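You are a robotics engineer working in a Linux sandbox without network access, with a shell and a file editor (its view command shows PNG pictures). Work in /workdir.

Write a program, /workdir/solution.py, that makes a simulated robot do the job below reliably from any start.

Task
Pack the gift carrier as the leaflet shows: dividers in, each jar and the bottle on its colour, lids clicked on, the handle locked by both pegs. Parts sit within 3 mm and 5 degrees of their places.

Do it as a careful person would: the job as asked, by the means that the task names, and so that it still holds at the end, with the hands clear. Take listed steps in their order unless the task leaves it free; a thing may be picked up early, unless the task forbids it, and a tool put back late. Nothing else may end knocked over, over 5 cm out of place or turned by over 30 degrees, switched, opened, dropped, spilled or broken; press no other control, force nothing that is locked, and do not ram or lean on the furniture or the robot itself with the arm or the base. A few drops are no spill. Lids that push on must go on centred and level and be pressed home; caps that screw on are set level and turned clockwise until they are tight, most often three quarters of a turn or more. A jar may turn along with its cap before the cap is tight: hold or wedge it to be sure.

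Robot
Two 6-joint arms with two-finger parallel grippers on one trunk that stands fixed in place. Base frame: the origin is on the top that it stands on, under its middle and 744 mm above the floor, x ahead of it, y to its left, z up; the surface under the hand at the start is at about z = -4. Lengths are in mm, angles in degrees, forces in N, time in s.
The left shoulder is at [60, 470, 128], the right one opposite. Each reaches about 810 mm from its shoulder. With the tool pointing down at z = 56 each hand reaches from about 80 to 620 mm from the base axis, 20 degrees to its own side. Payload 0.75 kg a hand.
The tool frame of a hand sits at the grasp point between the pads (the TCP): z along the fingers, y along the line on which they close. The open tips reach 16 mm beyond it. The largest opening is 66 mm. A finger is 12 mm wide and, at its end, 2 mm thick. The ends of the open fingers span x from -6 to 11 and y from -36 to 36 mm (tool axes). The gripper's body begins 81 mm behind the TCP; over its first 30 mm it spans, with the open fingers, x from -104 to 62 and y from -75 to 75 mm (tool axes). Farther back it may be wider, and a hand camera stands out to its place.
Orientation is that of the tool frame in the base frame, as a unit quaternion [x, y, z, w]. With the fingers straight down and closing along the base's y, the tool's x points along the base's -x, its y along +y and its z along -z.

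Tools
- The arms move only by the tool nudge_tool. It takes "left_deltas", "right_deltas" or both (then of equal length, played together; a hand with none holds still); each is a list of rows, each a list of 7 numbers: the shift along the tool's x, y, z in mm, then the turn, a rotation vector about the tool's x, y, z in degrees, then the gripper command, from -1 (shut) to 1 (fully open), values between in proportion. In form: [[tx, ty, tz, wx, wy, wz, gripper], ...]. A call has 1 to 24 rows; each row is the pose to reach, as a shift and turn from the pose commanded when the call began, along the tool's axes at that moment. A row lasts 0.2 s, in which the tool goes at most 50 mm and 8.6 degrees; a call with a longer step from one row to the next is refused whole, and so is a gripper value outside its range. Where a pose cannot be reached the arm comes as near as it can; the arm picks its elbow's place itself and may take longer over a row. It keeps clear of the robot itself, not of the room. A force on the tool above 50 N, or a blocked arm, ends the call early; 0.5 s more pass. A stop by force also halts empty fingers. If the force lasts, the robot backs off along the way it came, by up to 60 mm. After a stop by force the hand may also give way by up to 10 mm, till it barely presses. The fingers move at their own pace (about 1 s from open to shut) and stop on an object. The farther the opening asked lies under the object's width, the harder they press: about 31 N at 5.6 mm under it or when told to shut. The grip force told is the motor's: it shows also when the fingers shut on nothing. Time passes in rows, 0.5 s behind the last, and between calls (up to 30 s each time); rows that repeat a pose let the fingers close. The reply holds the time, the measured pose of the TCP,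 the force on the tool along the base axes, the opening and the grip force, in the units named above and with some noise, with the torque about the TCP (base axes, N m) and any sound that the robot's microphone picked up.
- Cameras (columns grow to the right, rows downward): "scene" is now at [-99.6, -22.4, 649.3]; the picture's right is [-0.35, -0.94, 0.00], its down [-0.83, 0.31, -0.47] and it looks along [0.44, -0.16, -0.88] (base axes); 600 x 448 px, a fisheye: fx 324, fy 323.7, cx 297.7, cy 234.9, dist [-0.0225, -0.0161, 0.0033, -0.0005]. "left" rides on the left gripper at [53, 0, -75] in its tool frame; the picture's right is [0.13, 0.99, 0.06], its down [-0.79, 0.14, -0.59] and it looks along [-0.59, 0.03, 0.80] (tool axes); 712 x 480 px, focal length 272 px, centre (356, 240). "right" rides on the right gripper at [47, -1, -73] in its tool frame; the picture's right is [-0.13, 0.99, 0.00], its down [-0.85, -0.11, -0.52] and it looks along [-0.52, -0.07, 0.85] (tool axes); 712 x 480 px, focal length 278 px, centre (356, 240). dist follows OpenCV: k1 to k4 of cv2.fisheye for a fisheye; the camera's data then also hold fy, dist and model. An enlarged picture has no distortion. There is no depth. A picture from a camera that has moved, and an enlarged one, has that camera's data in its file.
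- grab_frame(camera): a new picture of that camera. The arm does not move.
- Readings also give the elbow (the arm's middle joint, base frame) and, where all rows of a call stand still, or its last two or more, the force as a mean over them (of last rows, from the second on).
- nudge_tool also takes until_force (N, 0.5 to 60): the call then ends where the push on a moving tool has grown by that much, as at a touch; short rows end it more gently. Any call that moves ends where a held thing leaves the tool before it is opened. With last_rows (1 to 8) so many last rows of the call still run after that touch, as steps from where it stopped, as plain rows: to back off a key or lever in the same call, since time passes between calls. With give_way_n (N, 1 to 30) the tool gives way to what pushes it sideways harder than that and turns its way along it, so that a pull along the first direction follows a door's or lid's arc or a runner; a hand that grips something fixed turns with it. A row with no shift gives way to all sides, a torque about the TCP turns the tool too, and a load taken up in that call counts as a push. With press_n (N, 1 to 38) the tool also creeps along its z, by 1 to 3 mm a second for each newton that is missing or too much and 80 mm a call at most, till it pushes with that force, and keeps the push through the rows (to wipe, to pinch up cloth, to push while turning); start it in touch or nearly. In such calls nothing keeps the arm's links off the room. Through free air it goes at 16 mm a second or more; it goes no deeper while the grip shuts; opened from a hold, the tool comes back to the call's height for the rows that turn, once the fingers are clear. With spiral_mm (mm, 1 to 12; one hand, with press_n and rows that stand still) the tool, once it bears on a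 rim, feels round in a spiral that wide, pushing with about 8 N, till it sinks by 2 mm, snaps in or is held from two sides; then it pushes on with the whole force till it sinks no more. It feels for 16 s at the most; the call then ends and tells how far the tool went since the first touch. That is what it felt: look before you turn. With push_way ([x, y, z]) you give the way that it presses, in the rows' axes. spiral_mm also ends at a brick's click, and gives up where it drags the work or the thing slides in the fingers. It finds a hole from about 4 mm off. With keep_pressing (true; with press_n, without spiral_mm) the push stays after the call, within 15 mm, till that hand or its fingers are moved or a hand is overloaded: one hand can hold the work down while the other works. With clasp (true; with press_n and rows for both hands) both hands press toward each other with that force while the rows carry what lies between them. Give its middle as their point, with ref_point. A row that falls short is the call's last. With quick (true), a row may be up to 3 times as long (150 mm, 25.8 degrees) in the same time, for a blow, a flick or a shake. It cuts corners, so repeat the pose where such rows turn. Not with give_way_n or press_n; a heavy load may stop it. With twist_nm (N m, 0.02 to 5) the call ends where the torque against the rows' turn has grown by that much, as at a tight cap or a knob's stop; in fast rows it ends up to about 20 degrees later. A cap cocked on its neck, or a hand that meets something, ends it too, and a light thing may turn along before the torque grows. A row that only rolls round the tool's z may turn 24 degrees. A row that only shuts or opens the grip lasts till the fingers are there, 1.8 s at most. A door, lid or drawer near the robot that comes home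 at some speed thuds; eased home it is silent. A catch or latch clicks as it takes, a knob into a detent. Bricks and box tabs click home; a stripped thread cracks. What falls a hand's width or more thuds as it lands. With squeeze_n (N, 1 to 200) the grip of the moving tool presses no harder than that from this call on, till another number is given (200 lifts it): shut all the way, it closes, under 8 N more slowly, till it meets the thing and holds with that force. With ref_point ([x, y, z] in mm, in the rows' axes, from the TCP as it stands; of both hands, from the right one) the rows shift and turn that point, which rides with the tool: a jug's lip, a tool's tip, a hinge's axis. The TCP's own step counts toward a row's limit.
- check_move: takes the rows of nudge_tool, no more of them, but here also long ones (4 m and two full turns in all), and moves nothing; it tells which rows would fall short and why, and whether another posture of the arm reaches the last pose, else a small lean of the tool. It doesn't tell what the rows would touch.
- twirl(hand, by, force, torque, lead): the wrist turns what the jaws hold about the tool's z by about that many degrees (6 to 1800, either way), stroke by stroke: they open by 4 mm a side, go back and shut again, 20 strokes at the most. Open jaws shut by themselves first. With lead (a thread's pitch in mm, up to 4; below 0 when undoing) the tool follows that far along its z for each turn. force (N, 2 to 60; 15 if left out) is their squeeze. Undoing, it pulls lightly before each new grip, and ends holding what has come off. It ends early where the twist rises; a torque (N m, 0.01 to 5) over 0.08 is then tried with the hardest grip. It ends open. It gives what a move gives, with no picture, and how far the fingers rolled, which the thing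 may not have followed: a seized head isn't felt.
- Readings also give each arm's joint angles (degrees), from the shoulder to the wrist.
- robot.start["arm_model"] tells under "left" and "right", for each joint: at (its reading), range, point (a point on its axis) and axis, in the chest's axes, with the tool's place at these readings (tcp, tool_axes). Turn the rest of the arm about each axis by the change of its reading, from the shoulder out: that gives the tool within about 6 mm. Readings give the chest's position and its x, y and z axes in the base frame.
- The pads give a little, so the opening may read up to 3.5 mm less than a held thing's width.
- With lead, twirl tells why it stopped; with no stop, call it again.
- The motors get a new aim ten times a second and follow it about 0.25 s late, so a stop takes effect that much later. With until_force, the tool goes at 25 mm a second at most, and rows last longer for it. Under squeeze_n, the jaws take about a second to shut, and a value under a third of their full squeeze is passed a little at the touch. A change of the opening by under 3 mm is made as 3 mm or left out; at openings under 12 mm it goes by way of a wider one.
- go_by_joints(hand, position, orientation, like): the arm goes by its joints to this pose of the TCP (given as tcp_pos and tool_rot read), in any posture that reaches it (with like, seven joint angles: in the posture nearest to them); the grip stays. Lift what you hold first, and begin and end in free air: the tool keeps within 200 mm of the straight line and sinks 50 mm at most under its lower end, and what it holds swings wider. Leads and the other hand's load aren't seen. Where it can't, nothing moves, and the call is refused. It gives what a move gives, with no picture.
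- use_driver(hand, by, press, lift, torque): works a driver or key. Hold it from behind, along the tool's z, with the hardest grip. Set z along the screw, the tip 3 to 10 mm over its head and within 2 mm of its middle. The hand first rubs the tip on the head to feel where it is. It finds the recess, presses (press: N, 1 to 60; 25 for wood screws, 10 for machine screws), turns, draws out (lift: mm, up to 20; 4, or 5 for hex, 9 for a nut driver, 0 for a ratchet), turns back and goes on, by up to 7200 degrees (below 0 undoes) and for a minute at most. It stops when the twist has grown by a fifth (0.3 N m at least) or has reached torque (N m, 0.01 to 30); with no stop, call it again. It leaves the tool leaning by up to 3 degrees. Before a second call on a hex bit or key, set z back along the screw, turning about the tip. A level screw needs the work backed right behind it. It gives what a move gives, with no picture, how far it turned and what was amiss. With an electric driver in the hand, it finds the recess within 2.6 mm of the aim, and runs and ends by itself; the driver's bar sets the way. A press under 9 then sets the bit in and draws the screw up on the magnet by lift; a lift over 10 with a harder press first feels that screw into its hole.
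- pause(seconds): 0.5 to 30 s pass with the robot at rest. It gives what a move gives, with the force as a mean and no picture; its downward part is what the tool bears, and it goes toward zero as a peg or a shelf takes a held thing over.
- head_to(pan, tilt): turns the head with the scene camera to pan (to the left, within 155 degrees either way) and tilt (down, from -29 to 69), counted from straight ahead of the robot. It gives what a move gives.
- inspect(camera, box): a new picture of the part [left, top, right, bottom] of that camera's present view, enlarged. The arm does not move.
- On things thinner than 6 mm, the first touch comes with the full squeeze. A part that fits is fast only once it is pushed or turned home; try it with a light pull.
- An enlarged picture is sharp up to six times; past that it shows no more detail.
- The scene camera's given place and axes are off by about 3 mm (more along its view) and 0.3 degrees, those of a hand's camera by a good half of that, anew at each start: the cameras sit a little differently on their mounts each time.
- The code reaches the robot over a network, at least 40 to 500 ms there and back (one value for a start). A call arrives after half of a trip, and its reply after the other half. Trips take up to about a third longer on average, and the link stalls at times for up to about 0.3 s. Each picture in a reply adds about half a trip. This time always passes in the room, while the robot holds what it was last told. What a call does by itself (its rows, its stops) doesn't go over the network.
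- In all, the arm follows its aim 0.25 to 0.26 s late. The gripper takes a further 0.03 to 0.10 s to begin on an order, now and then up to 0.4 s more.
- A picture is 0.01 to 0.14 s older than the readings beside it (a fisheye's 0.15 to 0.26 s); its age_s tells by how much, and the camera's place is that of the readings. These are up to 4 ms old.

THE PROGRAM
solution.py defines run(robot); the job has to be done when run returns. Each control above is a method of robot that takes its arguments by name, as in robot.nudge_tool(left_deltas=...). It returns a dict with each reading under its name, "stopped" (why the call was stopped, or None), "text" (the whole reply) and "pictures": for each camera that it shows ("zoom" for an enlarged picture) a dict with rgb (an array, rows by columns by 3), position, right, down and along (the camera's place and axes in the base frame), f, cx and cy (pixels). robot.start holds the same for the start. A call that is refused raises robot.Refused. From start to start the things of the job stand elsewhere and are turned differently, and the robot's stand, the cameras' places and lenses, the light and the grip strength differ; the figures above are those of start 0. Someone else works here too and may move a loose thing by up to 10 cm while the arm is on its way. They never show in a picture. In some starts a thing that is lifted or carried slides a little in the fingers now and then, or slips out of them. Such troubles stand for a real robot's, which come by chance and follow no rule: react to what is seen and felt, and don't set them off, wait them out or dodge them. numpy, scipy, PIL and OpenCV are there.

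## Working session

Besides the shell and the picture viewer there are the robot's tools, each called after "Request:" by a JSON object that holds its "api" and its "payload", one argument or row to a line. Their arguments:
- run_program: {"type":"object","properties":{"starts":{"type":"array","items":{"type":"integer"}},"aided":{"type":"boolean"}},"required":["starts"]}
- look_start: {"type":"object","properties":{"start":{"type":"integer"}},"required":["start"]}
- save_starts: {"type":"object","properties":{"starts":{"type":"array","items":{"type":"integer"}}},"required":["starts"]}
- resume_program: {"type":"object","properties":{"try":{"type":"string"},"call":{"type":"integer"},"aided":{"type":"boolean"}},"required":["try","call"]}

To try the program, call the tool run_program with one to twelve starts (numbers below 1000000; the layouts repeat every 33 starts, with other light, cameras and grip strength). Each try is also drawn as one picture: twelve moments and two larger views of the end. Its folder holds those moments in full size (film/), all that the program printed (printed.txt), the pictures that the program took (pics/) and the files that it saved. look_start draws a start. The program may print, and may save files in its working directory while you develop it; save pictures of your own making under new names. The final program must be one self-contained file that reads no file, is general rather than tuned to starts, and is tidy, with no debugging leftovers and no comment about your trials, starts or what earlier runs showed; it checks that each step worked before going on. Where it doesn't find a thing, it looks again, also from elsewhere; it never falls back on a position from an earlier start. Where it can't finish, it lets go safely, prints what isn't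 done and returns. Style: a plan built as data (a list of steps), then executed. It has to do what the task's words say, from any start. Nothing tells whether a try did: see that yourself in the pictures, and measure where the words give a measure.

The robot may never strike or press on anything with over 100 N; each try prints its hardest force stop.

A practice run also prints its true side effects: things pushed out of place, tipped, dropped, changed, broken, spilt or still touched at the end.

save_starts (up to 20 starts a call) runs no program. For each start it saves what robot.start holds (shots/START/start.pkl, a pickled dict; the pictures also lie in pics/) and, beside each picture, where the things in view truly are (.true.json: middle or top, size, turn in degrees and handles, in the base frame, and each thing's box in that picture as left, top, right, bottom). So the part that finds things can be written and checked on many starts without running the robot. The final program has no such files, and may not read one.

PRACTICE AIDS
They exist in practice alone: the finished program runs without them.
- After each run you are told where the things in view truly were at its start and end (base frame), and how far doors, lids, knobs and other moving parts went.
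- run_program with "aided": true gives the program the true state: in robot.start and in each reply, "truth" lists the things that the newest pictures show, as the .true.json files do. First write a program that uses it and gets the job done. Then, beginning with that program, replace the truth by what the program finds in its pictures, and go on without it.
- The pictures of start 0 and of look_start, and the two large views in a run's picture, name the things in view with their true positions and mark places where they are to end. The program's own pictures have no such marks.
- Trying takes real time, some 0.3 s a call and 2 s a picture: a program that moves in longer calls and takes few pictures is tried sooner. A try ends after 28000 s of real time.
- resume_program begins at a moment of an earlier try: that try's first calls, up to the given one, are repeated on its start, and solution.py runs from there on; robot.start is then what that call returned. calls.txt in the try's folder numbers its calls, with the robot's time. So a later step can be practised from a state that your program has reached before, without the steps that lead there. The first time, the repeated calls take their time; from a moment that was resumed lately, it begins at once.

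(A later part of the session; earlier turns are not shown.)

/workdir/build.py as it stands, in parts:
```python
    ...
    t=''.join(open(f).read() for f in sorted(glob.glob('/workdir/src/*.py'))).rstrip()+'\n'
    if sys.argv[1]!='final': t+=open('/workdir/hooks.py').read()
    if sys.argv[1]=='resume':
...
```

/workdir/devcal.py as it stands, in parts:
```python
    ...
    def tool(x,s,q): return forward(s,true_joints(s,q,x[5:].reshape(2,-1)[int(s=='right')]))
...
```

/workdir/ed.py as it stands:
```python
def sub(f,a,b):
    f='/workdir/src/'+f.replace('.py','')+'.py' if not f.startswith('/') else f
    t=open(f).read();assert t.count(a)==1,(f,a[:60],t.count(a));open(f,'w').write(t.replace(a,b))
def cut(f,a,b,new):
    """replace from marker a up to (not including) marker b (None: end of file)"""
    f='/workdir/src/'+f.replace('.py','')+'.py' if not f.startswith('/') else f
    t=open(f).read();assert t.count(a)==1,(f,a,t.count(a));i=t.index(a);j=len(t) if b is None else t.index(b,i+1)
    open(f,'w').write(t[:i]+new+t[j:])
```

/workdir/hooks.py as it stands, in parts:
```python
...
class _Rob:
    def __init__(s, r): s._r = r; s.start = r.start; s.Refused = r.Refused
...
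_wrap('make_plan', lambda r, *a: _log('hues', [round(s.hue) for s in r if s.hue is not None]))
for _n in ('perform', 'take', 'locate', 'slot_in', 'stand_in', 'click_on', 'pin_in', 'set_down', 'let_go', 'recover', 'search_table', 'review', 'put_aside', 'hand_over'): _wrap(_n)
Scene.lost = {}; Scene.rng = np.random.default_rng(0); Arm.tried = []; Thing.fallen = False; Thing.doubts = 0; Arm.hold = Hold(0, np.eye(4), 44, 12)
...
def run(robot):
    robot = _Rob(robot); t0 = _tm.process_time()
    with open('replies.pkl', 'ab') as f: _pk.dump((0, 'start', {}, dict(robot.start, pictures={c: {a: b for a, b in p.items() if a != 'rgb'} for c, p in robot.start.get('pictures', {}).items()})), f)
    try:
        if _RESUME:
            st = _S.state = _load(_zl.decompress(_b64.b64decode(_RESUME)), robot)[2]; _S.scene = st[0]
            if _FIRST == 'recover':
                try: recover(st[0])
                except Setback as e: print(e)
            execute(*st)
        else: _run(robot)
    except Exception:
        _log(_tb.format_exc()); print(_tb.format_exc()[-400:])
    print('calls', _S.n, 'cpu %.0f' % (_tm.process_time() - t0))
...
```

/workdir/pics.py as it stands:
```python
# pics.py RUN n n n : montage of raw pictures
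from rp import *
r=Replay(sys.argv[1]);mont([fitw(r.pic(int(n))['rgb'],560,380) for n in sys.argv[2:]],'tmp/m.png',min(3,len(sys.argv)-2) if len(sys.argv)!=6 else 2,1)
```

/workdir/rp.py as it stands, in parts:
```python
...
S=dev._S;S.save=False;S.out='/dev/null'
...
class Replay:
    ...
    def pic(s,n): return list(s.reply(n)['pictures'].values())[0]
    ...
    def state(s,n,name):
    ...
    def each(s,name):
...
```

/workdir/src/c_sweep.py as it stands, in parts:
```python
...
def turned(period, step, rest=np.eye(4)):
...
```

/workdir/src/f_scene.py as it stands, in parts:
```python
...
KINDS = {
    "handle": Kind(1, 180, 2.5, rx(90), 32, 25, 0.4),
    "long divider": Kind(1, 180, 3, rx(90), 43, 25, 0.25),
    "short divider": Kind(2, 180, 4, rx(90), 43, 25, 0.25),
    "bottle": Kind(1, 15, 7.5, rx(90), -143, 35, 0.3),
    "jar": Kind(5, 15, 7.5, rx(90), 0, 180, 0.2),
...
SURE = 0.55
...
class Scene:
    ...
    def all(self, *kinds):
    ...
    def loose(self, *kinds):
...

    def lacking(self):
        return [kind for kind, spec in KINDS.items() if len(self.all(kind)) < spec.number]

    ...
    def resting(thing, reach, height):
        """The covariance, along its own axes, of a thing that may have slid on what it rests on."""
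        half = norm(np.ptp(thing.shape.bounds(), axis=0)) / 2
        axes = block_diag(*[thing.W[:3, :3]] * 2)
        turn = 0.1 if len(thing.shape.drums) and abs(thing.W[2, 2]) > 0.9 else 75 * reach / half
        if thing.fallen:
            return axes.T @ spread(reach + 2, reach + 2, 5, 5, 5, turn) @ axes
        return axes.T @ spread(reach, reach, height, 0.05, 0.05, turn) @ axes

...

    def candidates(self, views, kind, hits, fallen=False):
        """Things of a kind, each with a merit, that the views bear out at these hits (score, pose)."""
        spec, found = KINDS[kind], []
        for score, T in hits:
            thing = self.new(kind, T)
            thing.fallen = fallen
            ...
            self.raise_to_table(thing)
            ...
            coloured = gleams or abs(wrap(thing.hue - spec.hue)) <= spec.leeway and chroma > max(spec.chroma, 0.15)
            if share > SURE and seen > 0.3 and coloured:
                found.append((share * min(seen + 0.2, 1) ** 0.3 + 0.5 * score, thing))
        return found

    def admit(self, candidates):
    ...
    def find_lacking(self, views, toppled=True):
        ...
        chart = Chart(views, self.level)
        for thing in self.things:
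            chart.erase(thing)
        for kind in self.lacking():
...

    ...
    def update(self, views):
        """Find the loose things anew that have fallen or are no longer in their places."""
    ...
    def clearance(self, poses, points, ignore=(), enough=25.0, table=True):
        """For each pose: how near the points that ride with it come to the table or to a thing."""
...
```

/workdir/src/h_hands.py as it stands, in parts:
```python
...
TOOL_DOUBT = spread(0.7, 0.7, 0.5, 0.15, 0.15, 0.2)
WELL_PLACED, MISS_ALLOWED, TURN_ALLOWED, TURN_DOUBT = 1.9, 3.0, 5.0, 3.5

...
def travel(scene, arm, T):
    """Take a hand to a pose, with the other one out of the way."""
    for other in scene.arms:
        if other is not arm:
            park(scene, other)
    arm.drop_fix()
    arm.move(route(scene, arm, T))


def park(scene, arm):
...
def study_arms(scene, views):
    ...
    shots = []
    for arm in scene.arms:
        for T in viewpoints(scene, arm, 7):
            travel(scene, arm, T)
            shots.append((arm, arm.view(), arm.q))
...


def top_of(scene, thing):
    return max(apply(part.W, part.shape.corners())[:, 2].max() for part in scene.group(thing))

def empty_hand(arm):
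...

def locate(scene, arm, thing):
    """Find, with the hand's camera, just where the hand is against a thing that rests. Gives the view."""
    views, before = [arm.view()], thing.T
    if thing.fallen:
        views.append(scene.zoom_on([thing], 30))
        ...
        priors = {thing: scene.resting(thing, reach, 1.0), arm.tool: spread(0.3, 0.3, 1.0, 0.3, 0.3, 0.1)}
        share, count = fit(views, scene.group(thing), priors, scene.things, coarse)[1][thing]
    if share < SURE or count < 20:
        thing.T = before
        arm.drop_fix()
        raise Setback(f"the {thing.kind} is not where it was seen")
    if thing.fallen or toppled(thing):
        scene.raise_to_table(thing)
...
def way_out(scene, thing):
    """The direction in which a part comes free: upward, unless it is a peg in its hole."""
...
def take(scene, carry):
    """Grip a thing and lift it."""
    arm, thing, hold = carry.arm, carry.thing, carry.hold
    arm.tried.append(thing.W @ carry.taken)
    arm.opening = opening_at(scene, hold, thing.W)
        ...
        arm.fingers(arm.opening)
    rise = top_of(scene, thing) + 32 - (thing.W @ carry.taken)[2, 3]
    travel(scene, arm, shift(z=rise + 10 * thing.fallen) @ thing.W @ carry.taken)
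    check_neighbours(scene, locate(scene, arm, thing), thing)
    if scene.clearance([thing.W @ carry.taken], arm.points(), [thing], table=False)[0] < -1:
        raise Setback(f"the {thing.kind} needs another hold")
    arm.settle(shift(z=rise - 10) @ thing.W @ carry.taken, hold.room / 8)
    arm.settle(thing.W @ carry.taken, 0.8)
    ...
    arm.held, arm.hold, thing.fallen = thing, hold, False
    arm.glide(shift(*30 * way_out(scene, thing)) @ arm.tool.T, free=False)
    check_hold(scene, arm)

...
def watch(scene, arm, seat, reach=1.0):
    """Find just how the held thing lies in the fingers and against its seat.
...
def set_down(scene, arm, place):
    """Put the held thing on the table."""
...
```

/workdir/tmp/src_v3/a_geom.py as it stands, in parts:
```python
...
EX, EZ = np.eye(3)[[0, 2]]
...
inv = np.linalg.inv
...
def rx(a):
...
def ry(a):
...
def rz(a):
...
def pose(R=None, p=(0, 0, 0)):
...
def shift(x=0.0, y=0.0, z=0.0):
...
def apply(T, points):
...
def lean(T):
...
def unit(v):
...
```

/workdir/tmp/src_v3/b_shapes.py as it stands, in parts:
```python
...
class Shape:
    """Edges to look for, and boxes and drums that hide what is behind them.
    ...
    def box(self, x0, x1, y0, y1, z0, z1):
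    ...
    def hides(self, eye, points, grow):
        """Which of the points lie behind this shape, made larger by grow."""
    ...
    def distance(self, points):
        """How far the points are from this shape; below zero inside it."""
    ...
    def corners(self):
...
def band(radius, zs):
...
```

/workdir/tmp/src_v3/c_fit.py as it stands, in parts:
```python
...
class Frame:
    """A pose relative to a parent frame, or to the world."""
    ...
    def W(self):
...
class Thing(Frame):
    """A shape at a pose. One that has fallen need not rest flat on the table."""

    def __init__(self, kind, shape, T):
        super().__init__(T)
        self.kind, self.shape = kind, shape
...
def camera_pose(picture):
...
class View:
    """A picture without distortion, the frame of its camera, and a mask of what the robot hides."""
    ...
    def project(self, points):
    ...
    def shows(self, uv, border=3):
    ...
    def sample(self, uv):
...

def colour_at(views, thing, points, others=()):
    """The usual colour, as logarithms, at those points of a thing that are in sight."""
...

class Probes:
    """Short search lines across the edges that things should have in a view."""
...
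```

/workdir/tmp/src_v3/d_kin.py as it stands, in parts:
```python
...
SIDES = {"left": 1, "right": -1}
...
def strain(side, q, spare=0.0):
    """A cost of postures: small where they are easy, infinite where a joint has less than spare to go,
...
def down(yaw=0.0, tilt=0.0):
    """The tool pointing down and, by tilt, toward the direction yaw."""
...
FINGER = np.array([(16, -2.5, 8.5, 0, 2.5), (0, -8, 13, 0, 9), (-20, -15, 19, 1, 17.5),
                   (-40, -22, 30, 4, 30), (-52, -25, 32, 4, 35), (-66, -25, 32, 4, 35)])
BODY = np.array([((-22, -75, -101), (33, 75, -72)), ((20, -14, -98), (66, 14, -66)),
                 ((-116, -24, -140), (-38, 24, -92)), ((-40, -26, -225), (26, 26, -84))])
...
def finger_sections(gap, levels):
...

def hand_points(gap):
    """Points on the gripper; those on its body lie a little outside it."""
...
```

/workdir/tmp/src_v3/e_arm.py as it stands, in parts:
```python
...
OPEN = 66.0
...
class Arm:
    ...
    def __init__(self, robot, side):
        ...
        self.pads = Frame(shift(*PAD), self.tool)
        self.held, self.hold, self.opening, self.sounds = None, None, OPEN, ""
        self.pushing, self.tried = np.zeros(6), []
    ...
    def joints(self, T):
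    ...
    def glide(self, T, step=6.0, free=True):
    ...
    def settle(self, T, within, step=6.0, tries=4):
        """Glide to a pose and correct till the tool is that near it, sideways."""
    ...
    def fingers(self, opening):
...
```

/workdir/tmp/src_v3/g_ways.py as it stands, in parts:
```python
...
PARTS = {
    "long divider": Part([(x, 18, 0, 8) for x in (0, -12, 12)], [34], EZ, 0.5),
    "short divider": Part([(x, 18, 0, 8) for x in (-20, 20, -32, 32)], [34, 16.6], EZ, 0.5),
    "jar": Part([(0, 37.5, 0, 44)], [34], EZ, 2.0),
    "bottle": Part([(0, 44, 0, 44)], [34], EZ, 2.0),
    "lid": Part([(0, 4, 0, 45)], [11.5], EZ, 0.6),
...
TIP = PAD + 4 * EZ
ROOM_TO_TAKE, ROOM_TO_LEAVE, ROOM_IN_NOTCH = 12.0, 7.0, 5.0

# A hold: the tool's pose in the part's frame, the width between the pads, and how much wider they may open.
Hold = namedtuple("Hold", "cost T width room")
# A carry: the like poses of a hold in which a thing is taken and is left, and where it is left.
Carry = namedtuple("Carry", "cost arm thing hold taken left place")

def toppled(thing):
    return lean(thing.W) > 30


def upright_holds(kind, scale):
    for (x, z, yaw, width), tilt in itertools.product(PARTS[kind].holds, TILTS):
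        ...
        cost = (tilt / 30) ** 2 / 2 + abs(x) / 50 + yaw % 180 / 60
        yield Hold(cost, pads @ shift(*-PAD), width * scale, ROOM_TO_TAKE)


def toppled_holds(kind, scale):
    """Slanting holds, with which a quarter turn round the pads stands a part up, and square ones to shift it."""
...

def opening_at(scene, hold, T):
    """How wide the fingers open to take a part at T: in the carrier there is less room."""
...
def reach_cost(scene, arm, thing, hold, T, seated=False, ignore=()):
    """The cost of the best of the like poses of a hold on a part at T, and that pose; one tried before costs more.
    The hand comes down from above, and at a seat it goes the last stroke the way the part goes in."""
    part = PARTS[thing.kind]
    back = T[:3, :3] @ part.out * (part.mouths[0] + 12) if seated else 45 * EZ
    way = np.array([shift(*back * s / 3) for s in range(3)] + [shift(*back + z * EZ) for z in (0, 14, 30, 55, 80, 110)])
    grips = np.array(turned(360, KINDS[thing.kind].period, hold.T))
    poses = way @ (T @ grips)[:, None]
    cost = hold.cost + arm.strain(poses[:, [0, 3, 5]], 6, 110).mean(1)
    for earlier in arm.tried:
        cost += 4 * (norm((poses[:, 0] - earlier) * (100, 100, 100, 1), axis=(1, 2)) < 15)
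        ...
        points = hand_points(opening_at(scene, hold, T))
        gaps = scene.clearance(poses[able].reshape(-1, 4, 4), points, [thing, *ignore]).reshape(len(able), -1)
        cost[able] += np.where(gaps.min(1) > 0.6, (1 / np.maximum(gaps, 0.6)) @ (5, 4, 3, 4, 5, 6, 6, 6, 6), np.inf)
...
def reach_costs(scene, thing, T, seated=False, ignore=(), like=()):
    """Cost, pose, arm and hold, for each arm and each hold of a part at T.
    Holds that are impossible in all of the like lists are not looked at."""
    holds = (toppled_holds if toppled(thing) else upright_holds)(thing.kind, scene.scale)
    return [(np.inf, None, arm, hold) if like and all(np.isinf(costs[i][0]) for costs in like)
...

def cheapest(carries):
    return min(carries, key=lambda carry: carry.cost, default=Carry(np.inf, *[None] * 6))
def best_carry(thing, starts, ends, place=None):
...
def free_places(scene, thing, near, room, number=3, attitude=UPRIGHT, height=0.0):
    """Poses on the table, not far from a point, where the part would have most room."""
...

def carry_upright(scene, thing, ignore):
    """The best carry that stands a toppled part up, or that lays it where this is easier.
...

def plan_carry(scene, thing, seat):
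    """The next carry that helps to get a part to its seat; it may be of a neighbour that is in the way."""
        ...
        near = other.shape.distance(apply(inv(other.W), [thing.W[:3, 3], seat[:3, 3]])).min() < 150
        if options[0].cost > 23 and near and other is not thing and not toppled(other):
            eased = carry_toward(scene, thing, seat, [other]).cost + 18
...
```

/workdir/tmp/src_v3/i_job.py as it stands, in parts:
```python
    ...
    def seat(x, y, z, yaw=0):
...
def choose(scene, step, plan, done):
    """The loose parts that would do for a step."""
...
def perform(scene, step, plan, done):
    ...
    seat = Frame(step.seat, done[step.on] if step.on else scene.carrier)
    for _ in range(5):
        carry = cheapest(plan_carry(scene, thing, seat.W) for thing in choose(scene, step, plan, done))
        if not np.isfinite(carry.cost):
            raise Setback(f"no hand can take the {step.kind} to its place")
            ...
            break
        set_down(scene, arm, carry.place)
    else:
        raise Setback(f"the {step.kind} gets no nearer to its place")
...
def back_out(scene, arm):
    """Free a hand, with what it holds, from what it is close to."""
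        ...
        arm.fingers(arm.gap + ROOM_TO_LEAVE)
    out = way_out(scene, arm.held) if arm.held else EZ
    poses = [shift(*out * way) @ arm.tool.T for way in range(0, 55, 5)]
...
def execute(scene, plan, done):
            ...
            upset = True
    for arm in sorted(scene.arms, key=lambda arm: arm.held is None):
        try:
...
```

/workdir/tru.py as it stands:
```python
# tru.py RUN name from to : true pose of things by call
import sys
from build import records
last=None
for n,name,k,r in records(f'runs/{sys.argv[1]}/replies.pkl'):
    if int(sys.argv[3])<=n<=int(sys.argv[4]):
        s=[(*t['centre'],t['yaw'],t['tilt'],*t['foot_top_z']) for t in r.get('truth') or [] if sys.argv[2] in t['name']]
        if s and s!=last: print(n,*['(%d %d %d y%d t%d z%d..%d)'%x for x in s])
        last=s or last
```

```bash
cd /workdir && cat > t64.py <<'E'
from rp import *
runs=[d.split('/')[1] for d in sorted(glob.glob('runs/02[234]_*'))]
def metrics(v,t):
    o=[]
    for rs in (np.arange(11,20,1.2),np.linspace(5.5,19.5,8),np.linspace(4,19,6)):
        rings=np.array([band(r,[15.5]) for r in rs])*S.scene.scale
        uv=v.project(apply(t.W,rings));ok=v.shows(uv).all(0)
        if ok.mean()<.5: return None
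        L=np.log(v.sample(uv)+12).mean(2)[:,ok]
        o+=[np.median(abs(np.diff(L,k,axis=0)).max(0)) for k in (1,2)]
    return o
A=[]
for run in runs:
    r=Replay(run)
    n,a=next(r.each('perform'));scene=a[0]
    def over(ns):
        vs=[View(r.pic(m),Frame(inv(shift(*scene.fisheye['position']))@camera_pose(r.pic(m)),scene.head)) for m in ns]
        return [m for t in scene.loose('lid') for m in (metrics(v,t) for v in vs) if m is not None]
    A+=over(range(n-5,n+1))
    if '42' in run:
        n,a=list(r.each('search_table'))[0];scene=a[0];print(np.array(over(range(n-5,n+1))))
print(len(A),np.percentile(A,[50,90,98,100],axis=0))
E
./py t64.py
```

```text
[[ 0.02  0.02  0.03  0.03  0.03  0.02]
 [ 0.02  0.02  0.02  0.02  0.02  0.02]
 [ 0.02  0.02  0.02  0.02  0.01  0.01]
 [ 0.02  0.02  0.03  0.03  0.03  0.03]
 [ 0.16  0.14  0.21  0.19  0.18  0.12]]
181 [[ 0.02  0.02  0.02  0.02  0.02  0.02]
 [ 0.02  0.02  0.03  0.03  0.03  0.03]
 [ 0.03  0.03  0.04  0.05  0.04  0.05]
 [ 0.03  0.03  0.04  0.07  0.05  0.07]]
```

```bash
cd /workdir && cat > e62.py <<'E'
from ed import *
cut('c_fit','def colour_at','class Probes','''def in_sight(view, points, things):
    """Which of the points a view shows, with these things in the way."""
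    seen = view.shows(view.project(points))
    for thing in things:
        back = inv(thing.W)
        seen &= ~thing.shape.hides(apply(back, view.frame.W[:3, 3]), apply(back, points), -0.25)
    return seen


def colour_at(views, thing, points, others=()):
    """The usual colour, as logarithms, at those points of a thing that are in sight."""
    world = apply(thing.W, points)
    colours = np.vstack([view.sample(view.project(world))[in_sight(view, world, {thing, *others})] for view in views])
    return np.log(np.median(colours, axis=0) + 12) if len(colours) > 2 else None


''')
f='f_scene'
sub(f,'''    def candidates(self, views''','''    def orient_lid(self, views, lid):
        """A lid's outline is much the same both ways round; but its top is plain, and its open side is not."""
        looks = []
        for view in views:
            facing = unit(apply(inv(lid.W), view.frame.W[:3, 3]))[2]
            rings = [band(radius, [15.5 * (facing > 0)]) for radius in np.linspace(5.5, 19.5, 8)]
            rings = apply(lid.W, self.scale * np.array(rings))
            spokes = np.all([in_sight(view, ring, self.things) for ring in rings], axis=0)
            if spokes.any():
                light = np.log(view.sample(view.project(rings[:, spokes])) + 12).mean(2)
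                plain = np.median(abs(np.diff(light, axis=0)).max(0)) < 0.085
                looks.append((abs(facing) * spokes.mean(), plain != (facing > 0)))
        if looks and max(looks)[1]:
            lid.T = lid.T @ pose(rx(180), 15.5 * self.scale * EZ)

    def candidates(self, views''')
sub(f,'''            if share > SURE and seen > 0.3 and coloured:
''','''            if share > SURE and seen > 0.3 and coloured:
                if kind == "lid":
                    self.orient_lid(views, thing)
''')
sub(f,'''    def lacking(self):''','''    def solids(self):
        """The things, and any hand that stays where it is because it holds one."""
        return self.things + [arm.hand for arm in self.arms if arm.held]

    def other(self, arm):
        return self.arms[arm is self.arms[0]]

    def lacking(self):''')
sub(f,'''        for thing in self.things:
            if not any(frame in ignore''','''        for thing in self.solids():
            if not any(frame in ignore''')
sub('d_kin','''def hand_points(gap):''','''def hand_shape():
    """Boxes round the gripper at any opening."""
    s = Shape()
    for block in [np.vstack(finger_sections(46, FINGER[i:i + 2, 0])) for i in range(len(FINGER) - 1)] + [*BODY]:
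        s.box(*np.transpose([block.min(0), block.max(0)]).ravel())
    return s


def retreat(T):
    """The way up from a pose of the tool on which the open fingers slide off what is between them."""
    _, y, z = T[:3, :3].T
    return unit(EZ - y[2] * y - abs(y[2]) * z)


def hand_points(gap):''')
sub('d_kin','at any opening.','and the space between its fingers.')
sub('e_arm','''        self.held, self.hold, self.opening''','''        self.hand = Thing("hand", hand_shape(), np.eye(4), self.tool)
        self.held, self.hold, self.opening''')
sub('c_fit','''    def __init__(self, kind, shape, T):
        super().__init__(T)''','''    def __init__(self, kind, shape, T, parent=None):
        super().__init__(T, parent)''')
f='g_ways'
sub(f,'''# A hold: the tool's pose in the part's frame, the width between the pads, and how much wider they may open.
Hold = namedtuple("Hold", "cost T width room")
''','''MEETING_HEIGHT = 170.0

# A hold: the tool's pose in the part's frame, the width between the pads, how much wider they may open,
# and whether the part can be seated with it.
Hold = namedtuple("Hold", "cost T width room seats", defaults=[False])
''')
sub(f,'5.0\n\nMEETING','5.0\nMEETING')
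sub(f,'''def toppled(thing):
    return lean(thing.W) > 30


''','')
sub(f,'width * scale, ROOM_TO_TAKE)\n\n\ndef toppled_holds','width * scale, ROOM_TO_TAKE, seats=True)\n\n\ndef toppled_holds')
cut(f,'def toppled_holds','def opening_at','''def rescue_holds(kind, scale):
    """Holds for a fallen part: slanting ones, with which a quarter turn round the pads stands it up,
    and square ones, to shift it or to hold it out to the other hand."""
    flat = [down(90, 90) @ rz(90) @ ry(tilt) for tilt in (0, 25, -25)]
    tips = {
        "long divider": [*((down(90, tilt), (0, -1.2, 24), 50.4, ROOM_IN_NOTCH) for tilt in (45, 90)),
                         *((R, (x, 0.3, 17), 34, ROOM_TO_TAKE) for R in flat for x in (0, -55, 55, -75, 75))],
        "short divider": [*((down(90, 90), (x, -1, 6), 55.7, ROOM_IN_NOTCH) for x in (-32.6, 32.6)),
                          *((R, (x, 0.3, 17), 34, ROOM_TO_TAKE) for R in flat for x in (-22, 22, -45, 45))],
        "handle": [*((down(90, tilt), (x, 6, 58), 6, ROOM_TO_TAKE) for x in (-109, 109) for tilt in (45, 90)),
                   *((R, (x, 5, 119), 13, ROOM_TO_TAKE) for R in flat for x in (0, -40, 40))],
        "jar": [(down(0, tilt), (9, 0, 26), 44, ROOM_TO_TAKE) for tilt in (36, 45, 54, 72, 90, 110, 135)],
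        "bottle": [(down(0, tilt), (9, 0, 32), 44, ROOM_TO_TAKE) for tilt in (36, 45, 54, 72, 90, 110, 135)],
        "lid": [(down(0, tilt), (3, 0, z), 45, ROOM_TO_TAKE) for tilt, z in ((45, 6), (90, 7), (135, 9))],
        "peg": [(down(0, -tilt), (-13, 0, 6.5), 16, ROOM_TO_TAKE) for tilt in (45, 75, -75)],
    }
    for (R, tip, width, room), roll in itertools.product(tips[kind], (0, 180)):
        T = pose(R @ rz(roll), np.multiply(tip, scale)) @ shift(*-TIP)
        yield Hold(2 * (ROOM_TO_TAKE - room), T, width * scale, room)


''')
cut(f,'''    part = PARTS[thing.kind]
    back = ''','    cost = hold.cost + arm.strain','''    part = PARTS[thing.kind]
    grips = np.array(turned(360, KINDS[thing.kind].period, hold.T))
    up = np.array([[retreat(grip)] for grip in T @ grips])
    back = T[:3, :3] @ part.out * (part.mouths[0] + 12) if seated else 45 * up
    poses = np.repeat((T @ grips)[:, None], 9, axis=1)
    poses[..., :3, 3] += back * np.c_[[0, 1, 2, 3, 3, 3, 3, 3, 3]] / 3 + up * np.c_[[0, 0, 0, 0, 14, 30, 55, 80, 110]]
''')
sub(f,'''        gaps = scene.clearance(poses[able].reshape(-1, 4, 4), points, [thing, *ignore]).reshape(len(able), -1)''',
'''        gaps = scene.clearance(poses[able].reshape(-1, 4, 4), points, [thing, arm.tool, *ignore]).reshape(-1, 9)''')
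cut(f,'''    holds = (toppled_holds if''','def cheapest','''    holds = [*upright_holds(thing.kind, scene.scale), *(rescue_holds(thing.kind, scene.scale) if thing.fallen else ())]
    entries = []
    for i, (arm, hold) in enumerate(itertools.product(scene.arms, holds)):
        useless = arm.held or seated and not hold.seats or like and all(np.isinf(costs[i][0]) for costs in like)
        cost, grip = (np.inf, None) if useless else reach_cost(scene, arm, thing, hold, T, seated, ignore)
        entries.append((cost, grip, arm, hold))
    return entries


''')
cut(f,'def carry_upright','def plan_carry','''def carry_to_meet(scene, thing, start):
    """The best carry, from this start, to a place in the air where the other hand can take the part over."""
    take, taken, giver, hold = start
    taker, sign, points = scene.other(giver), SIDES[giver.side], hand_points(OPEN)
    grips = np.array([inv(taken) @ T for each in upright_holds(thing.kind, scene.scale)
                      for T in turned(360, max(KINDS[thing.kind].period, 45), each.T)])
    gaps = np.array([giver.hand.shape.distance(apply(T, points)).min() for T in grips])
    grips, gaps = grips[gaps > 5], gaps[gaps > 5]
    offers = np.array([pose(down(-sign * yaw, tilt) @ rz(roll), (x, y, scene.level + MEETING_HEIGHT))
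                       for x, y, yaw, tilt, roll in itertools.product((200, 290), (-50, 50), (50, 75, 100),
                                                                      (30, 45, 60, 75), range(0, 360, 30))])
    offers = offers[giver.strain(offers, 10) < 3]
    takings = offers[:, None] @ grips
    costs = giver.strain(offers)[:, None] + taker.strain(takings, 14) + 100 / gaps
    costs[sign * takings[..., 1, 2] < 0.4] = np.inf
    load = np.vstack([points, apply(inv(taken), thing.shape.points)])
    for i, j in zip(*np.unravel_index(np.argsort(costs, axis=None)[:200], costs.shape)):
        if min(scene.clearance([offers[i]], load, [thing]), scene.clearance([takings[i, j]], points, [thing])) > 20:
            return Carry(take + costs[i, j] + 10, giver, thing, hold, taken, taken, offers[i] @ inv(taken))
    return cheapest([])


def carry_upright(scene, thing, starts):
    """The best carry that stands a fallen part up, holds it out to the other hand, or lays it on its side."""
    near = thing.W[:2, 3]
    stands = [(reach_costs(scene, thing, place), place) for place in free_places(scene, thing, near, 60, 5)]
    options = [best_carry(thing, starts, *stand) for stand in stands]
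    for start in sorted(starts, key=lambda entry: entry[0]):
        if start[0] + 14 < cheapest(options).cost and thing.parent is None:
            options.append(carry_to_meet(scene, thing, start))
    if cheapest(options).cost > 36:
        for place in free_places(scene, thing, near, 60, 5, KINDS[thing.kind].toppled):
            stop = reach_costs(scene, thing, place)
            first = best_carry(thing, starts, stop, place)
            second = cheapest(best_carry(thing, stop, *stand) for stand in stands)
            options.append(first._replace(cost=max(first.cost, min(second.cost, 30)) + 16))
    return cheapest(options)


def carry_toward(scene, thing, seat, ignore=()):
    """The best carry to a seat, or to a place from where a new hold gets there."""
    starts, ends = reach_costs(scene, thing, thing.W, False, ignore), reach_costs(scene, thing, seat, True, ignore)
    options = [best_carry(thing, starts, ends)]
    if options[0].cost > 22 and all(np.isfinite([entry[0] for entry in costs]).any() for costs in (starts, ends)):
        for place in free_places(scene, thing, (140, 0), 45):
            stop = reach_costs(scene, thing, place, like=(starts, ends))
            first = best_carry(thing, starts, stop, place)
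            options.append(first._replace(cost=max(first.cost, best_carry(thing, stop, ends).cost) + 8))
        if thing.fallen and cheapest(options).cost > 26:
            first = carry_upright(scene, thing, starts)
            options.append(first._replace(cost=first.cost + 12))
    return cheapest(options)


''')
sub(f,'near and other is not thing and not toppled(other):','near and other is not thing and not other.fallen and thing.parent is None:')
f='h_hands'
sub(f,'''    """Take a hand to a pose, with the other one out of the way."""
    for other in scene.arms:
        if other is not arm:
            park(scene, other)
''','''    """Take a hand to a pose, with the other one out of the way unless it holds a thing out."""
    if not scene.other(arm).held:
        park(scene, scene.other(arm))
''')
sub(f,'''priors, scene.things, coarse)[1][thing]
    if share < SURE or count < 20:
        thing.T = before
''','''priors, scene.solids(), coarse)[1][thing]
    if share < SURE or count < 20:
        thing.T, thing.doubts = before, thing.doubts + 1
        thing.fallen |= thing.doubts > 1
''')
sub(f,'if thing.fallen or toppled(thing):','if thing.fallen:')
sub(f,'''    """Grip a thing and lift it."""
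    arm, thing, hold = carry.arm, carry.thing, carry.hold
''','''    """Grip a thing, and lift it or have the other hand leave it."""
    arm, giver, thing, hold = carry.arm, scene.other(carry.arm), carry.thing, carry.hold
''')
sub(f,'''    rise = top_of(scene, thing) + 32 - (thing.W @ carry.taken)[2, 3]
    travel(scene, arm, shift(z=rise + 10 * thing.fallen) @ thing.W @ carry.taken)
''','''    up = retreat(thing.W @ carry.taken)
    rise = top_of(scene, thing, up) + 32 - (thing.W @ carry.taken)[:3, 3] @ up
    travel(scene, arm, shift(*up * (rise + 10 * thing.fallen)) @ thing.W @ carry.taken)
''')
sub(f,'arm.settle(shift(z=rise - 10) @','arm.settle(shift(*up * (rise - 10)) @')
sub(f,'''def top_of(scene, thing):
    return max(apply(part.W, part.shape.corners())[:, 2].max() for''','''def top_of(scene, thing, up=EZ):
    return max((apply(part.W, part.shape.corners()) @ up).max() for''')
sub(f,'''    arm.glide(shift(*30 * way_out(scene, thing)) @ arm.tool.T, free=False)
''','''    if giver.held:
        empty_hand(giver)
        giver.fingers(giver.hold.width + giver.hold.room)
        giver.glide(giver.tool.T @ shift(z=-60), free=False)
    else:
        arm.glide(shift(*30 * way_out(scene, thing)) @ arm.tool.T, free=False)
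''')
sub(f,'''    locate(scene, arm, thing)


def tool_for''','''    thing.fallen = lean(place) > 30
    locate(scene, arm, thing)


def hold_out(scene, arm, place):
    """Hold the thing in the air, for the other hand to take."""
    travel(scene, arm, place @ inv(arm.held.W) @ arm.tool.T)
    with contextlib.suppress(Unseen):
        watch(scene, arm, Frame(place))
    arm.held.fallen = True


def tool_for''')
sub(f,'= 1.9, 3.0, 5.0, 3.5','= 2.1, 3.0, 5.0, 3.5')
f='i_job'
sub(f,'''    for _ in range(5):
        carry = cheapest(plan_carry(scene, thing, seat.W) for thing in choose(scene, step, plan, done))
''','''    for _ in range(6):
        things = [arm.held for arm in scene.arms if arm.held] or choose(scene, step, plan, done)
        carry = cheapest(plan_carry(scene, thing, seat.W) for thing in things)
''')
sub(f,'''        set_down(scene, arm, carry.place)
    else''','''        aloft = (carry.place @ carry.left)[2, 3] > scene.level + MEETING_HEIGHT - 1
        (hold_out if aloft else set_down)(scene, arm, carry.place)
    else''')
sub(f,'if arm.held else EZ','if arm.held else retreat(arm.tool.T)')
sub(f,'''    for arm in scene.arms:
        back_out(scene, arm)
        park''','''    for arm in sorted(scene.arms, key=lambda arm: bool(arm.held)):
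        back_out(scene, arm)
        park''')
sub(f,'key=lambda arm: arm.held is None','key=lambda arm: bool(arm.held)')
sub('/workdir/hooks.py',"'hand_over'","'hold_out'")
sub('/workdir/hooks.py',"            if _FIRST == 'recover':","            for a in st[0].arms: a.hand = Thing('hand', hand_shape(), np.eye(4), a.tool)\n            if _FIRST in ('recover', 'find_fallen'):")
E
python3 e62.py && python3 lint.py; cat > until.py <<'E'

_perform = perform
def perform(scene, step, plan, done):
    _perform(scene, step, plan, done)
    if not scene.lost and not any(t.fallen for t in scene.loose()):
        print('recovered at', step.name); done.update({s.name: done.get(s.name) for s in plan})
E
python3 build.py resume 024_start35 58 until.py
```

```text
2433 lines
```

Request:
{"api": "resume_program", "payload": {
  "try": "024_start35",
  "call": 58,
  "aided": true
}}

```text
start 35: the program ran to its end; ended at 629 s after 235 calls; force stops 0; side effects: none; picture: runs/026_start35/film.png
truly, at the start (base frame, mm): gift carrier middle [204.0, -13.0, 20.0], turned -90.0 degrees; long divider middle [230.0, 261.0, 18.0], turned 80.0 degrees; short divider middle [188.0, 268.0, 18.0], turned 80.0 degrees; short divider middle [120.0, 284.0, 14.0], turned 81.0 degrees; star anise jar middle [327.0, -330.0, 29.0], turned -99.0 degrees; cinnamon jar middle [220.0, -179.0, 29.0], turned -167.0 degrees; clove jar middle [171.0, -360.0, 29.0], turned -109.0 degrees; cardamom jar middle [300.0, -260.0, 29.0], turned -100.0 degrees; coriander jar middle [238.0, -250.0, 29.0], turned 45.0 degrees; fish sauce bottle middle [297.0, -191.0, 46.0], turned -114.0 degrees; carrying handle middle [349.0, 116.0, 63.0], turned -95.0 degrees; locking peg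 middle [8.0, -148.0, 5.0], turned -156.0 degrees; locking peg middle [287.0, 309.0, 5.0], turned 84.0 degrees; jar lid middle [0.0, 343.0, 4.0], turned 117.0 degrees; jar lid middle [75.0, -238.0, 4.0], turned -100.0 degrees; jar lid middle [-74.0, -262.0, 4.0], turned -176.0 degrees
truly, at the end (base frame, mm): gift carrier middle [204.0, -13.0, 20.0], turned -90.0 degrees; long divider middle [335.0, 393.0, 0.0], turned 135.0 degrees; short divider middle [188.0, 268.0, 18.0], turned 80.0 degrees; short divider middle [120.0, 284.0, 14.0], turned 81.0 degrees; star anise jar middle [327.0, -330.0, 29.0], turned -99.0 degrees; cinnamon jar middle [220.0, -179.0, 29.0], turned -167.0 degrees; clove jar middle [171.0, -360.0, 29.0], turned -109.0 degrees; cardamom jar middle [300.0, -260.0, 29.0], turned -100.0 degrees; coriander jar middle [238.0, -250.0, 29.0], turned 45.0 degrees; fish sauce bottle middle [297.0, -191.0, 46.0], turned -114.0 degrees; carrying handle middle [349.0, 116.0, 63.0], turned -95.0 degrees; locking peg middle [8.0, -148.0, 5.0], turned -156.0 degrees; locking peg middle [287.0, 309.0, 5.0], turned 84.0 degrees; jar lid middle [0.0, 343.0, 4.0], turned 117.0 degrees; jar lid middle [75.0, -238.0, 4.0], turned -100.0 degrees; jar lid middle [-74.0, -262.0, 4.0], turned -176.0 degrees
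long divider: no hand can take the long divider to its place
long divider: the long divider is not where it was seen
long divider: no hand can take the long divider to its place
long divider: no hand can take the long divider to its place
long divider: no hand can take the long divider to its place
long divider: no hand can take the long divider to its place
long divider: no hand can take the long divider to its place
long divider: no hand can take the long divider to its place
calls 235 cpu 202
```

```bash
cd /workdir && python3 lg.py 026_start35 16 60 "fit" 200 | head -40; cat > t65.py <<'E'
from rp import *
r=Replay(sys.argv[1]);scene,=r.state(int(sys.argv[2]),'recover')
giver=[a for a in scene.arms if a.held][0];thing=giver.held;arm=scene.other(giver)
print(giver.q,giver.tool.T)
for h in upright_holds(thing.kind,scene.scale):
    for g in turned(360,max(45,KINDS[thing.kind].period),h.T):
        T=thing.W@g;up=retreat(T);P=np.array([shift(*up*d)@T for d in (0,45,75,155)])
        if np.isfinite(arm.strain(T)): print(g[:3,3],round(180-lean(g)),up,arm.strain(P,6,110),scene.clearance(P,hand_points(20),[thing]),arm.joints(P)[[0,2]].round().astype(int).tolist())
E
```

```text
16 FOUND long divider [222.00 28.00 34.00] lean 91
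16 scene carrier@[200,-15,-4] leaflet@[428,-107,-4] handle@[345,114,-4] shortdivider@[116,282,-4] shortdivider@[186,267,-3] bottle@[294,-193,-5] jar@[235,-252,-4]h49 jar@[217,-181,-4]h29 jar@[324,-332,-4
16 >search_table
16 >perform long divider
16 >take left long divider@[204,29,35] cost 26.5 tilt 90 [268.0,-131.0] q[-63,10,110,-5,51,36]
17 mv 17 [227.1 104.7 104.3] miss [.6 -1.1 0] [.2 -.1 .2] gap 48.1
17 >locate left long divider@[204,29,35]
21 mv 4 [226.8 104.6 84.0] miss [.3 -.2 .1] [.1 -.2 0] gap 48.1
22 mv 3 [226.5 104.5 69.8] miss [.6 -.1 0] [.1 -.3 .1] gap 48.1
23 fingers 0 34.9
24 mv 6 [226.8 104.1 99.4] miss [.4 -1.3 0] [-.3 .1 0] gap 34.9
24 >hold_out left
25 mv 11 [290.1 -50.6 165.6] miss [.3 2.1 1.7] [.2 .2 -.2] gap 34.9
25 >watch left
27 rel [3.1 2.6 .7 -.1 -.5 .3] pads [.2 0 -1.8 -.1 .5 .5] fix [0 0 0 0 0 0]
27 SETBACK no hand can take the long divider to its place
27 >recover
29 mv 21 [310.0 325.0 320.0] miss [1.8 -.5 -1.5] [-.2 .1 0] gap 34.8
36 scene carrier@[200,-15,-4] leaflet@[428,-107,-4] handle@[345,114,-4] shortdivider@[116,282,-4] shortdivider@[186,267,-3] bottle@[294,-193,-5] jar@[235,-252,-4]h49 jar@[217,-181,-4]h29 jar@[324,-332,-4
36 >put_aside left
36 >set_down left
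37 mv 17 [392.2 448.0 31.5] miss [.5 2.0 -.1] [.2 -.1 .4] gap 34.8
37 >watch left
39 rel [-.5 11.4 1.9 -.1 .2 -.4] pads [.7 -.1 2.2 .1 .1 .6] fix [0 0 0 0 0 0]
40 mv 7 [391.4 448.8 18.8] miss [-.5 -.5 -.2] [-.2 0 .2] gap 34.8
41 mv 2 [391.0 448.3 18.6] miss [-.1 .1 0] [.2 .1 -.1] gap 34.8
41 >let_go left
42 fingers 42.9 42.8
43 mv 4 [390.5 447.9 37.3] miss [.7 -.8 .5] [-.3 -.2 -.3] gap 42.8
43 >locate left long divider@[437,377,0]
45 >search_table
45 >perform long divider
45 >take left long divider@[437,377,0] cost 27.7 tilt 90 [250.0,-119.0] q[-5,10,121,3,48,42]
46 mv 20 [395.8 443.3 46.9] miss [-.5 .4 .4] [-.2 .1 .1] gap 47.9
46 >locate left long divider@[437,377,0]
48 SETBACK the long divider is not where it was seen
48 >recover
49 mv 17 [310.0 325.0 320.0] miss [.1 -.4 -.4] [-.3 -.1 .1] gap 47.9
57 >find_fallen long divider@[437,377,0]
```

```bash
cd /workdir && ./py t65.py 026_start35 27 | head -30;  python3 lg.py 026_start35 43 48 "mv" 200 | grep fit
```

```text
[-72.14  17.37  89.51  30.04  31.75  23.01] [[  0.44   0.78   0.45 290.61]
 [  0.83  -0.15  -0.54 -48.64]
 [ -0.35   0.61  -0.71 167.67]
 [  0.00   0.00   0.00   1.00]]
[  3.00   0.00  35.01] 0 [ 0.77 -0.16  0.61] [ 0.56   inf   inf   inf] [ 25.00  25.00  25.00  24.40] [[37, 31, 71, 43, 111, -35], [33, 40, 47, 46, 126, -27]]
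[-3.00  0.00 35.01] 0 [ 0.77 -0.16  0.61] [ 1.42   inf   inf   inf] [ 25.00  25.00  25.00  25.00] [[37, 30, 73, 42, 111, 144], [32, 39, 49, 45, 125, 152]]
[  0.44   0.00  36.43] 12 [ 0.74 -0.28  0.61] [ 0.70  0.69  0.70   inf] [ 25.00  25.00  25.00  25.00] [[34, 24, 83, 48, 100, -39], [29, 30, 65, 48, 113, -33]]
[-0.44  0.00 36.43] 12 [ 0.79 -0.05  0.61] [ inf  inf  inf  inf] [ 21.67  25.00  25.00  25.00] [[40, 37, 61, 38, 123, 147], [36, 59, 11, 55, 146, 170]]
[  5.43   0.00  35.18] 12 [ 0.79 -0.05  0.61] [ inf  inf  inf  inf] [ 25.00  25.00  25.00  18.51] [[41, 38, 59, 38, 123, -32], [37, 59, 11, 55, 145, -10]]
[-5.43  0.00 35.18] 12 [ 0.74 -0.28  0.61] [ 1.51  1.54  1.58   inf] [ 25.00  25.00  25.00  25.00] [[34, 23, 85, 48, 100, 141], [28, 29, 67, 48, 113, 146]]
[-0.42  0.00 36.73] 16 [ 0.73 -0.31  0.61] [ 0.76  0.74  0.74   inf] [ 25.00  25.00  25.00  25.00] [[33, 22, 87, 50, 97, -40], [27, 27, 70, 50, 109, -35]]
[-1.29  0.00 36.95] 20 [ 0.72 -0.35  0.60] [ 0.83  0.79  0.79   inf] [ 25.00  25.00  25.00  25.00] [[32, 20, 90, 52, 93, -42], [26, 24, 75, 51, 105, -37]]
[-2.14  0.00 37.09] 24 [ 0.70 -0.39  0.60] [ 0.90  0.86  0.84  0.89] [ 25.00  25.00  25.00  25.00] [[31, 18, 94, 54, 90, -43], [25, 21, 80, 53, 102, -39]]
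[-7.62  0.00 34.65] 24 [ 0.70 -0.39  0.60] [ 1.63  1.63  1.64  1.80] [ 25.00  25.00  25.00  25.00] [[31, 17, 96, 54, 90, 136], [24, 20, 82, 53, 102, 140]]
[-2.98  0.00 37.13] 28 [ 0.69 -0.42  0.59] [ 0.99  0.93  0.91  0.92] [ 25.00  25.00  25.00  25.00] [[30, 16, 98, 57, 87, -45], [23, 19, 85, 55, 98, -41]]
[-4.02  0.00 37.06] 33 [ 0.66 -0.47  0.58] [ 1.11  1.04  1.00  0.98] [ 25.00  25.00  25.00  25.00] [[29, 14, 102, 60, 83, -48], [22, 16, 90, 58, 94, -44]]
[-9.05  0.00 33.79] 33 [ 0.66 -0.47  0.58] [ 1.77  1.74  1.73  1.80] [ 25.00  25.00  25.00  25.00] [[29, 13, 104, 60, 83, 131], [22, 15, 92, 57, 94, 136]]
[-5.42  0.00 36.73] 40 [ 0.63 -0.53  0.57] [ 1.32  1.22  1.16  1.09] [ 25.00  25.00  25.00  25.00] [[28, 11, 109, 66, 78, -52], [20, 12, 98, 62, 89, -48]]
[-10.01   0.00  32.88] 40 [ 0.63 -0.53  0.57] [ 1.92  1.85  1.83  1.85] [ 25.00  25.00  25.00  25.00] [[28, 10, 110, 66, 78, 127], [20, 11, 100, 62, 89, 132]]
[-6.91  0.00 36.03] 48 [ 0.59 -0.59  0.55] [ 1.64  1.47  1.39  1.26] [ 25.00  25.00  25.00  25.00] [[27, 7, 116, 73, 73, -58], [18, 8, 107, 68, 84, -53]]
[-10.93   0.00  31.58] 48 [ 0.59 -0.59  0.55] [ 2.14  2.03  1.98  1.93] [ 25.00  25.00  25.00  25.00] [[27, 7, 117, 73, 73, 121], [18, 7, 108, 68, 84, 127]]
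[-9.67  0.00 35.01] 0 [ 0.77 -0.16  0.61] [ 0.54   inf   inf   inf] [ 25.00  25.00  25.00  25.00] [[37, 29, 75, 42, 111, -37], [32, 37, 52, 45, 125, -30]]
[ 9.67 -0.00 35.01] 0 [ 0.77 -0.16  0.61] [ 1.46   inf   inf   inf] [ 25.00  25.00  25.00  25.00] [[38, 32, 70, 43, 111, 146], [33, 42, 44, 47, 126, 155]]
[-12.23   0.00  36.43] 12 [ 0.74 -0.28  0.61] [ 0.69  0.67  0.68   inf] [ 25.00  25.00  25.00  25.00] [[33, 22, 86, 47, 100, -40], [27, 28, 68, 47, 113, -35]]
[12.23 -0.00 36.43] 12 [ 0.79 -0.05  0.61] [ inf  inf  inf  inf] [ 17.59  25.00  25.00  25.00] [[41, 40, 56, 39, 124, 149], [37, 59, 11, 55, 145, 171]]
[-7.24  0.00 35.18] 12 [ 0.79 -0.05  0.61] [ inf  inf  inf  inf] [ 23.34  25.00  25.00  20.33] [[40, 36, 63, 37, 122, -34], [36, 51, 26, 47, 141, -20]]
[ 7.24 -0.00 35.18] 12 [ 0.74 -0.28  0.61] [ 1.54  1.58  1.63   inf] [ 25.00  25.00  25.00  25.00] [[35, 25, 82, 48, 100, 142], [29, 31, 63, 49, 113, 148]]
[-13.10   0.00  36.73] 16 [ 0.73 -0.31  0.61] [ 0.75  0.73  0.72   inf] [ 25.00  25.00  25.00  25.00] [[32, 20, 89, 49, 97, -41], [26, 25, 73, 49, 109, -37]]
[-13.96   0.00  36.95] 20 [ 0.72 -0.35  0.60] [ 0.82  0.78  0.78   inf] [ 25.00  25.00  25.00  25.00] [[31, 18, 93, 51, 94, -43], [25, 22, 78, 51, 106, -38]]
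[-14.81   0.00  37.09] 24 [ 0.70 -0.39  0.60] [ 0.89  0.85  0.83  0.87] [ 25.00  25.00  25.00  25.00] [[30, 16, 96, 54, 91, -45], [23, 20, 82, 52, 102, -40]]
45 fit [44,45] long divider .85/240 | long divider[-.4 -1.4 0 .3 .4 .2] tool[.6 -.1 1.8 -.1 .2 -.1]
45 fit [44,45] long divider .85/240 | long divider[0 -.3 .3 0 .1 0] tool[.2 .1 .3 -.1 0 0]
48 fit [47,48] long divider .25/271 | long divider[5.3 -.6 18.6 5.1 .8 -.3] tool[-.1 0 -.5 0 -.1 0]
48 fit [47,48] long divider .26/266 | long divider[-.2 .6 -.3 .8 .1 .6] tool[-.1 0 -.1 0 0 0]
```

```bash
cd /workdir && ./py tru.py 026_start35 long 36 70;  python3 lg.py 026_start35 57 66 "mv" 200 | grep -v scene; ./py pics.py 026_start35 26 27 47 48
```

```text
36 (299 244 332 y81 t91 z301..362)
37 (455 393 17 y135 t90 z11..22)
38 (456 393 16 y135 t90 z11..21)
40 (454 392 3 y135 t90 z-1..8)
41 (453 392 3 y135 t90 z-1..8)
42 (453 391 0 y135 t90 z-4..5)
46 (459 461 0 y135 t90 z-4..5)
69 (459 461 0 y134 t90 z-4..5)
70 (459 461 30 y134 t90 z26..35)
57 fit [53,55,56] carrier .86/914 | carrier[0 0 0 0 0 0]
57 >find_fallen long divider@[437,377,0]
62 FOUND long divider [452.00 457.00 1.00] lean 91
62 >search_table
62 >perform long divider
62 >take left long divider@[440,445,1] cost 28.0 tilt 90 [280.0,-21.0] q[-10,28,91,3,59,39]
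63 >locate left long divider@[440,445,1]
65 fit [64,65] long divider .71/176 | long divider[0 -1.7 2.0 -.1 -.1 -.2] tool[-.2 .2 .3 -.2 -.2 0]
65 fit [64,65] long divider .85/177 | long divider[-.2 -1.8 2.0 -.2 .2 .2] tool[0 -.1 1.8 .1 -.1 0]
```

```bash
cd /workdir && cat > e63.py <<'E'
from ed import *
f='g_ways'
sub(f,'''    entries = []
    for i, (arm, hold) in enumerate(itertools.product(scene.arms, holds)):
        useless = arm.held or seated and not hold.seats or like and all(np.isinf(costs[i][0]) for costs in like)
''','''    now, entries = np.allclose(T, thing.W), []
    if not now:
        ignore = [*ignore, *(arm.tool for arm in scene.arms)]
    for i, (arm, hold) in enumerate(itertools.product(scene.arms, holds)):
        useless = now and arm.held or seated and not hold.seats or like and all(np.isinf(each[i][0]) for each in like)
''')
E
python3 e63.py; python3 build.py resume 024_start35 58 until.py
```

```text
2435 lines
```

Request:
{"api": "resume_program", "payload": {
  "try": "024_start35",
  "call": 58,
  "aided": true
}}

```text
start 35: the program ran to its end; ended at 218 s after 64 calls; force stops 0; side effects: none; picture: runs/027_start35/film.png
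truly, at the start (base frame, mm): gift carrier middle [204.0, -13.0, 20.0], turned -90.0 degrees; long divider middle [230.0, 261.0, 18.0], turned 80.0 degrees; short divider middle [188.0, 268.0, 18.0], turned 80.0 degrees; short divider middle [120.0, 284.0, 14.0], turned 81.0 degrees; star anise jar middle [327.0, -330.0, 29.0], turned -99.0 degrees; cinnamon jar middle [220.0, -179.0, 29.0], turned -167.0 degrees; clove jar middle [171.0, -360.0, 29.0], turned -109.0 degrees; cardamom jar middle [300.0, -260.0, 29.0], turned -100.0 degrees; coriander jar middle [238.0, -250.0, 29.0], turned 45.0 degrees; fish sauce bottle middle [297.0, -191.0, 46.0], turned -114.0 degrees; carrying handle middle [349.0, 116.0, 63.0], turned -95.0 degrees; locking peg middle [8.0, -148.0, 5.0], turned -156.0 degrees; locking peg middle [287.0, 309.0, 5.0], turned 84.0 degrees; jar lid middle [0.0, 343.0, 4.0], turned 117.0 degrees; jar lid middle [75.0, -238.0, 4.0], turned -100.0 degrees; jar lid middle [-74.0, -262.0, 4.0], turned -176.0 degrees
truly, at the end (base frame, mm): gift carrier middle [204.0, -13.0, 20.0], turned -90.0 degrees; long divider middle [204.0, -13.0, 25.0], turned 90.0 degrees; short divider middle [188.0, 268.0, 18.0], turned 80.0 degrees; short divider middle [120.0, 284.0, 14.0], turned 81.0 degrees; star anise jar middle [327.0, -330.0, 29.0], turned -99.0 degrees; cinnamon jar middle [220.0, -179.0, 29.0], turned -167.0 degrees; clove jar middle [171.0, -360.0, 29.0], turned -109.0 degrees; cardamom jar middle [300.0, -260.0, 29.0], turned -100.0 degrees; coriander jar middle [238.0, -250.0, 29.0], turned 45.0 degrees; fish sauce bottle middle [297.0, -191.0, 46.0], turned -114.0 degrees; carrying handle middle [349.0, 116.0, 63.0], turned -95.0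 degrees; locking peg middle [8.0, -148.0, 5.0], turned -156.0 degrees; locking peg middle [287.0, 309.0, 5.0], turned 84.0 degrees; jar lid middle [0.0, 343.0, 4.0], turned 117.0 degrees; jar lid middle [75.0, -238.0, 4.0], turned -100.0 degrees; jar lid middle [-74.0, -262.0, 4.0], turned -176.0 degrees
recovered at long divider
calls 64 cpu 23
```

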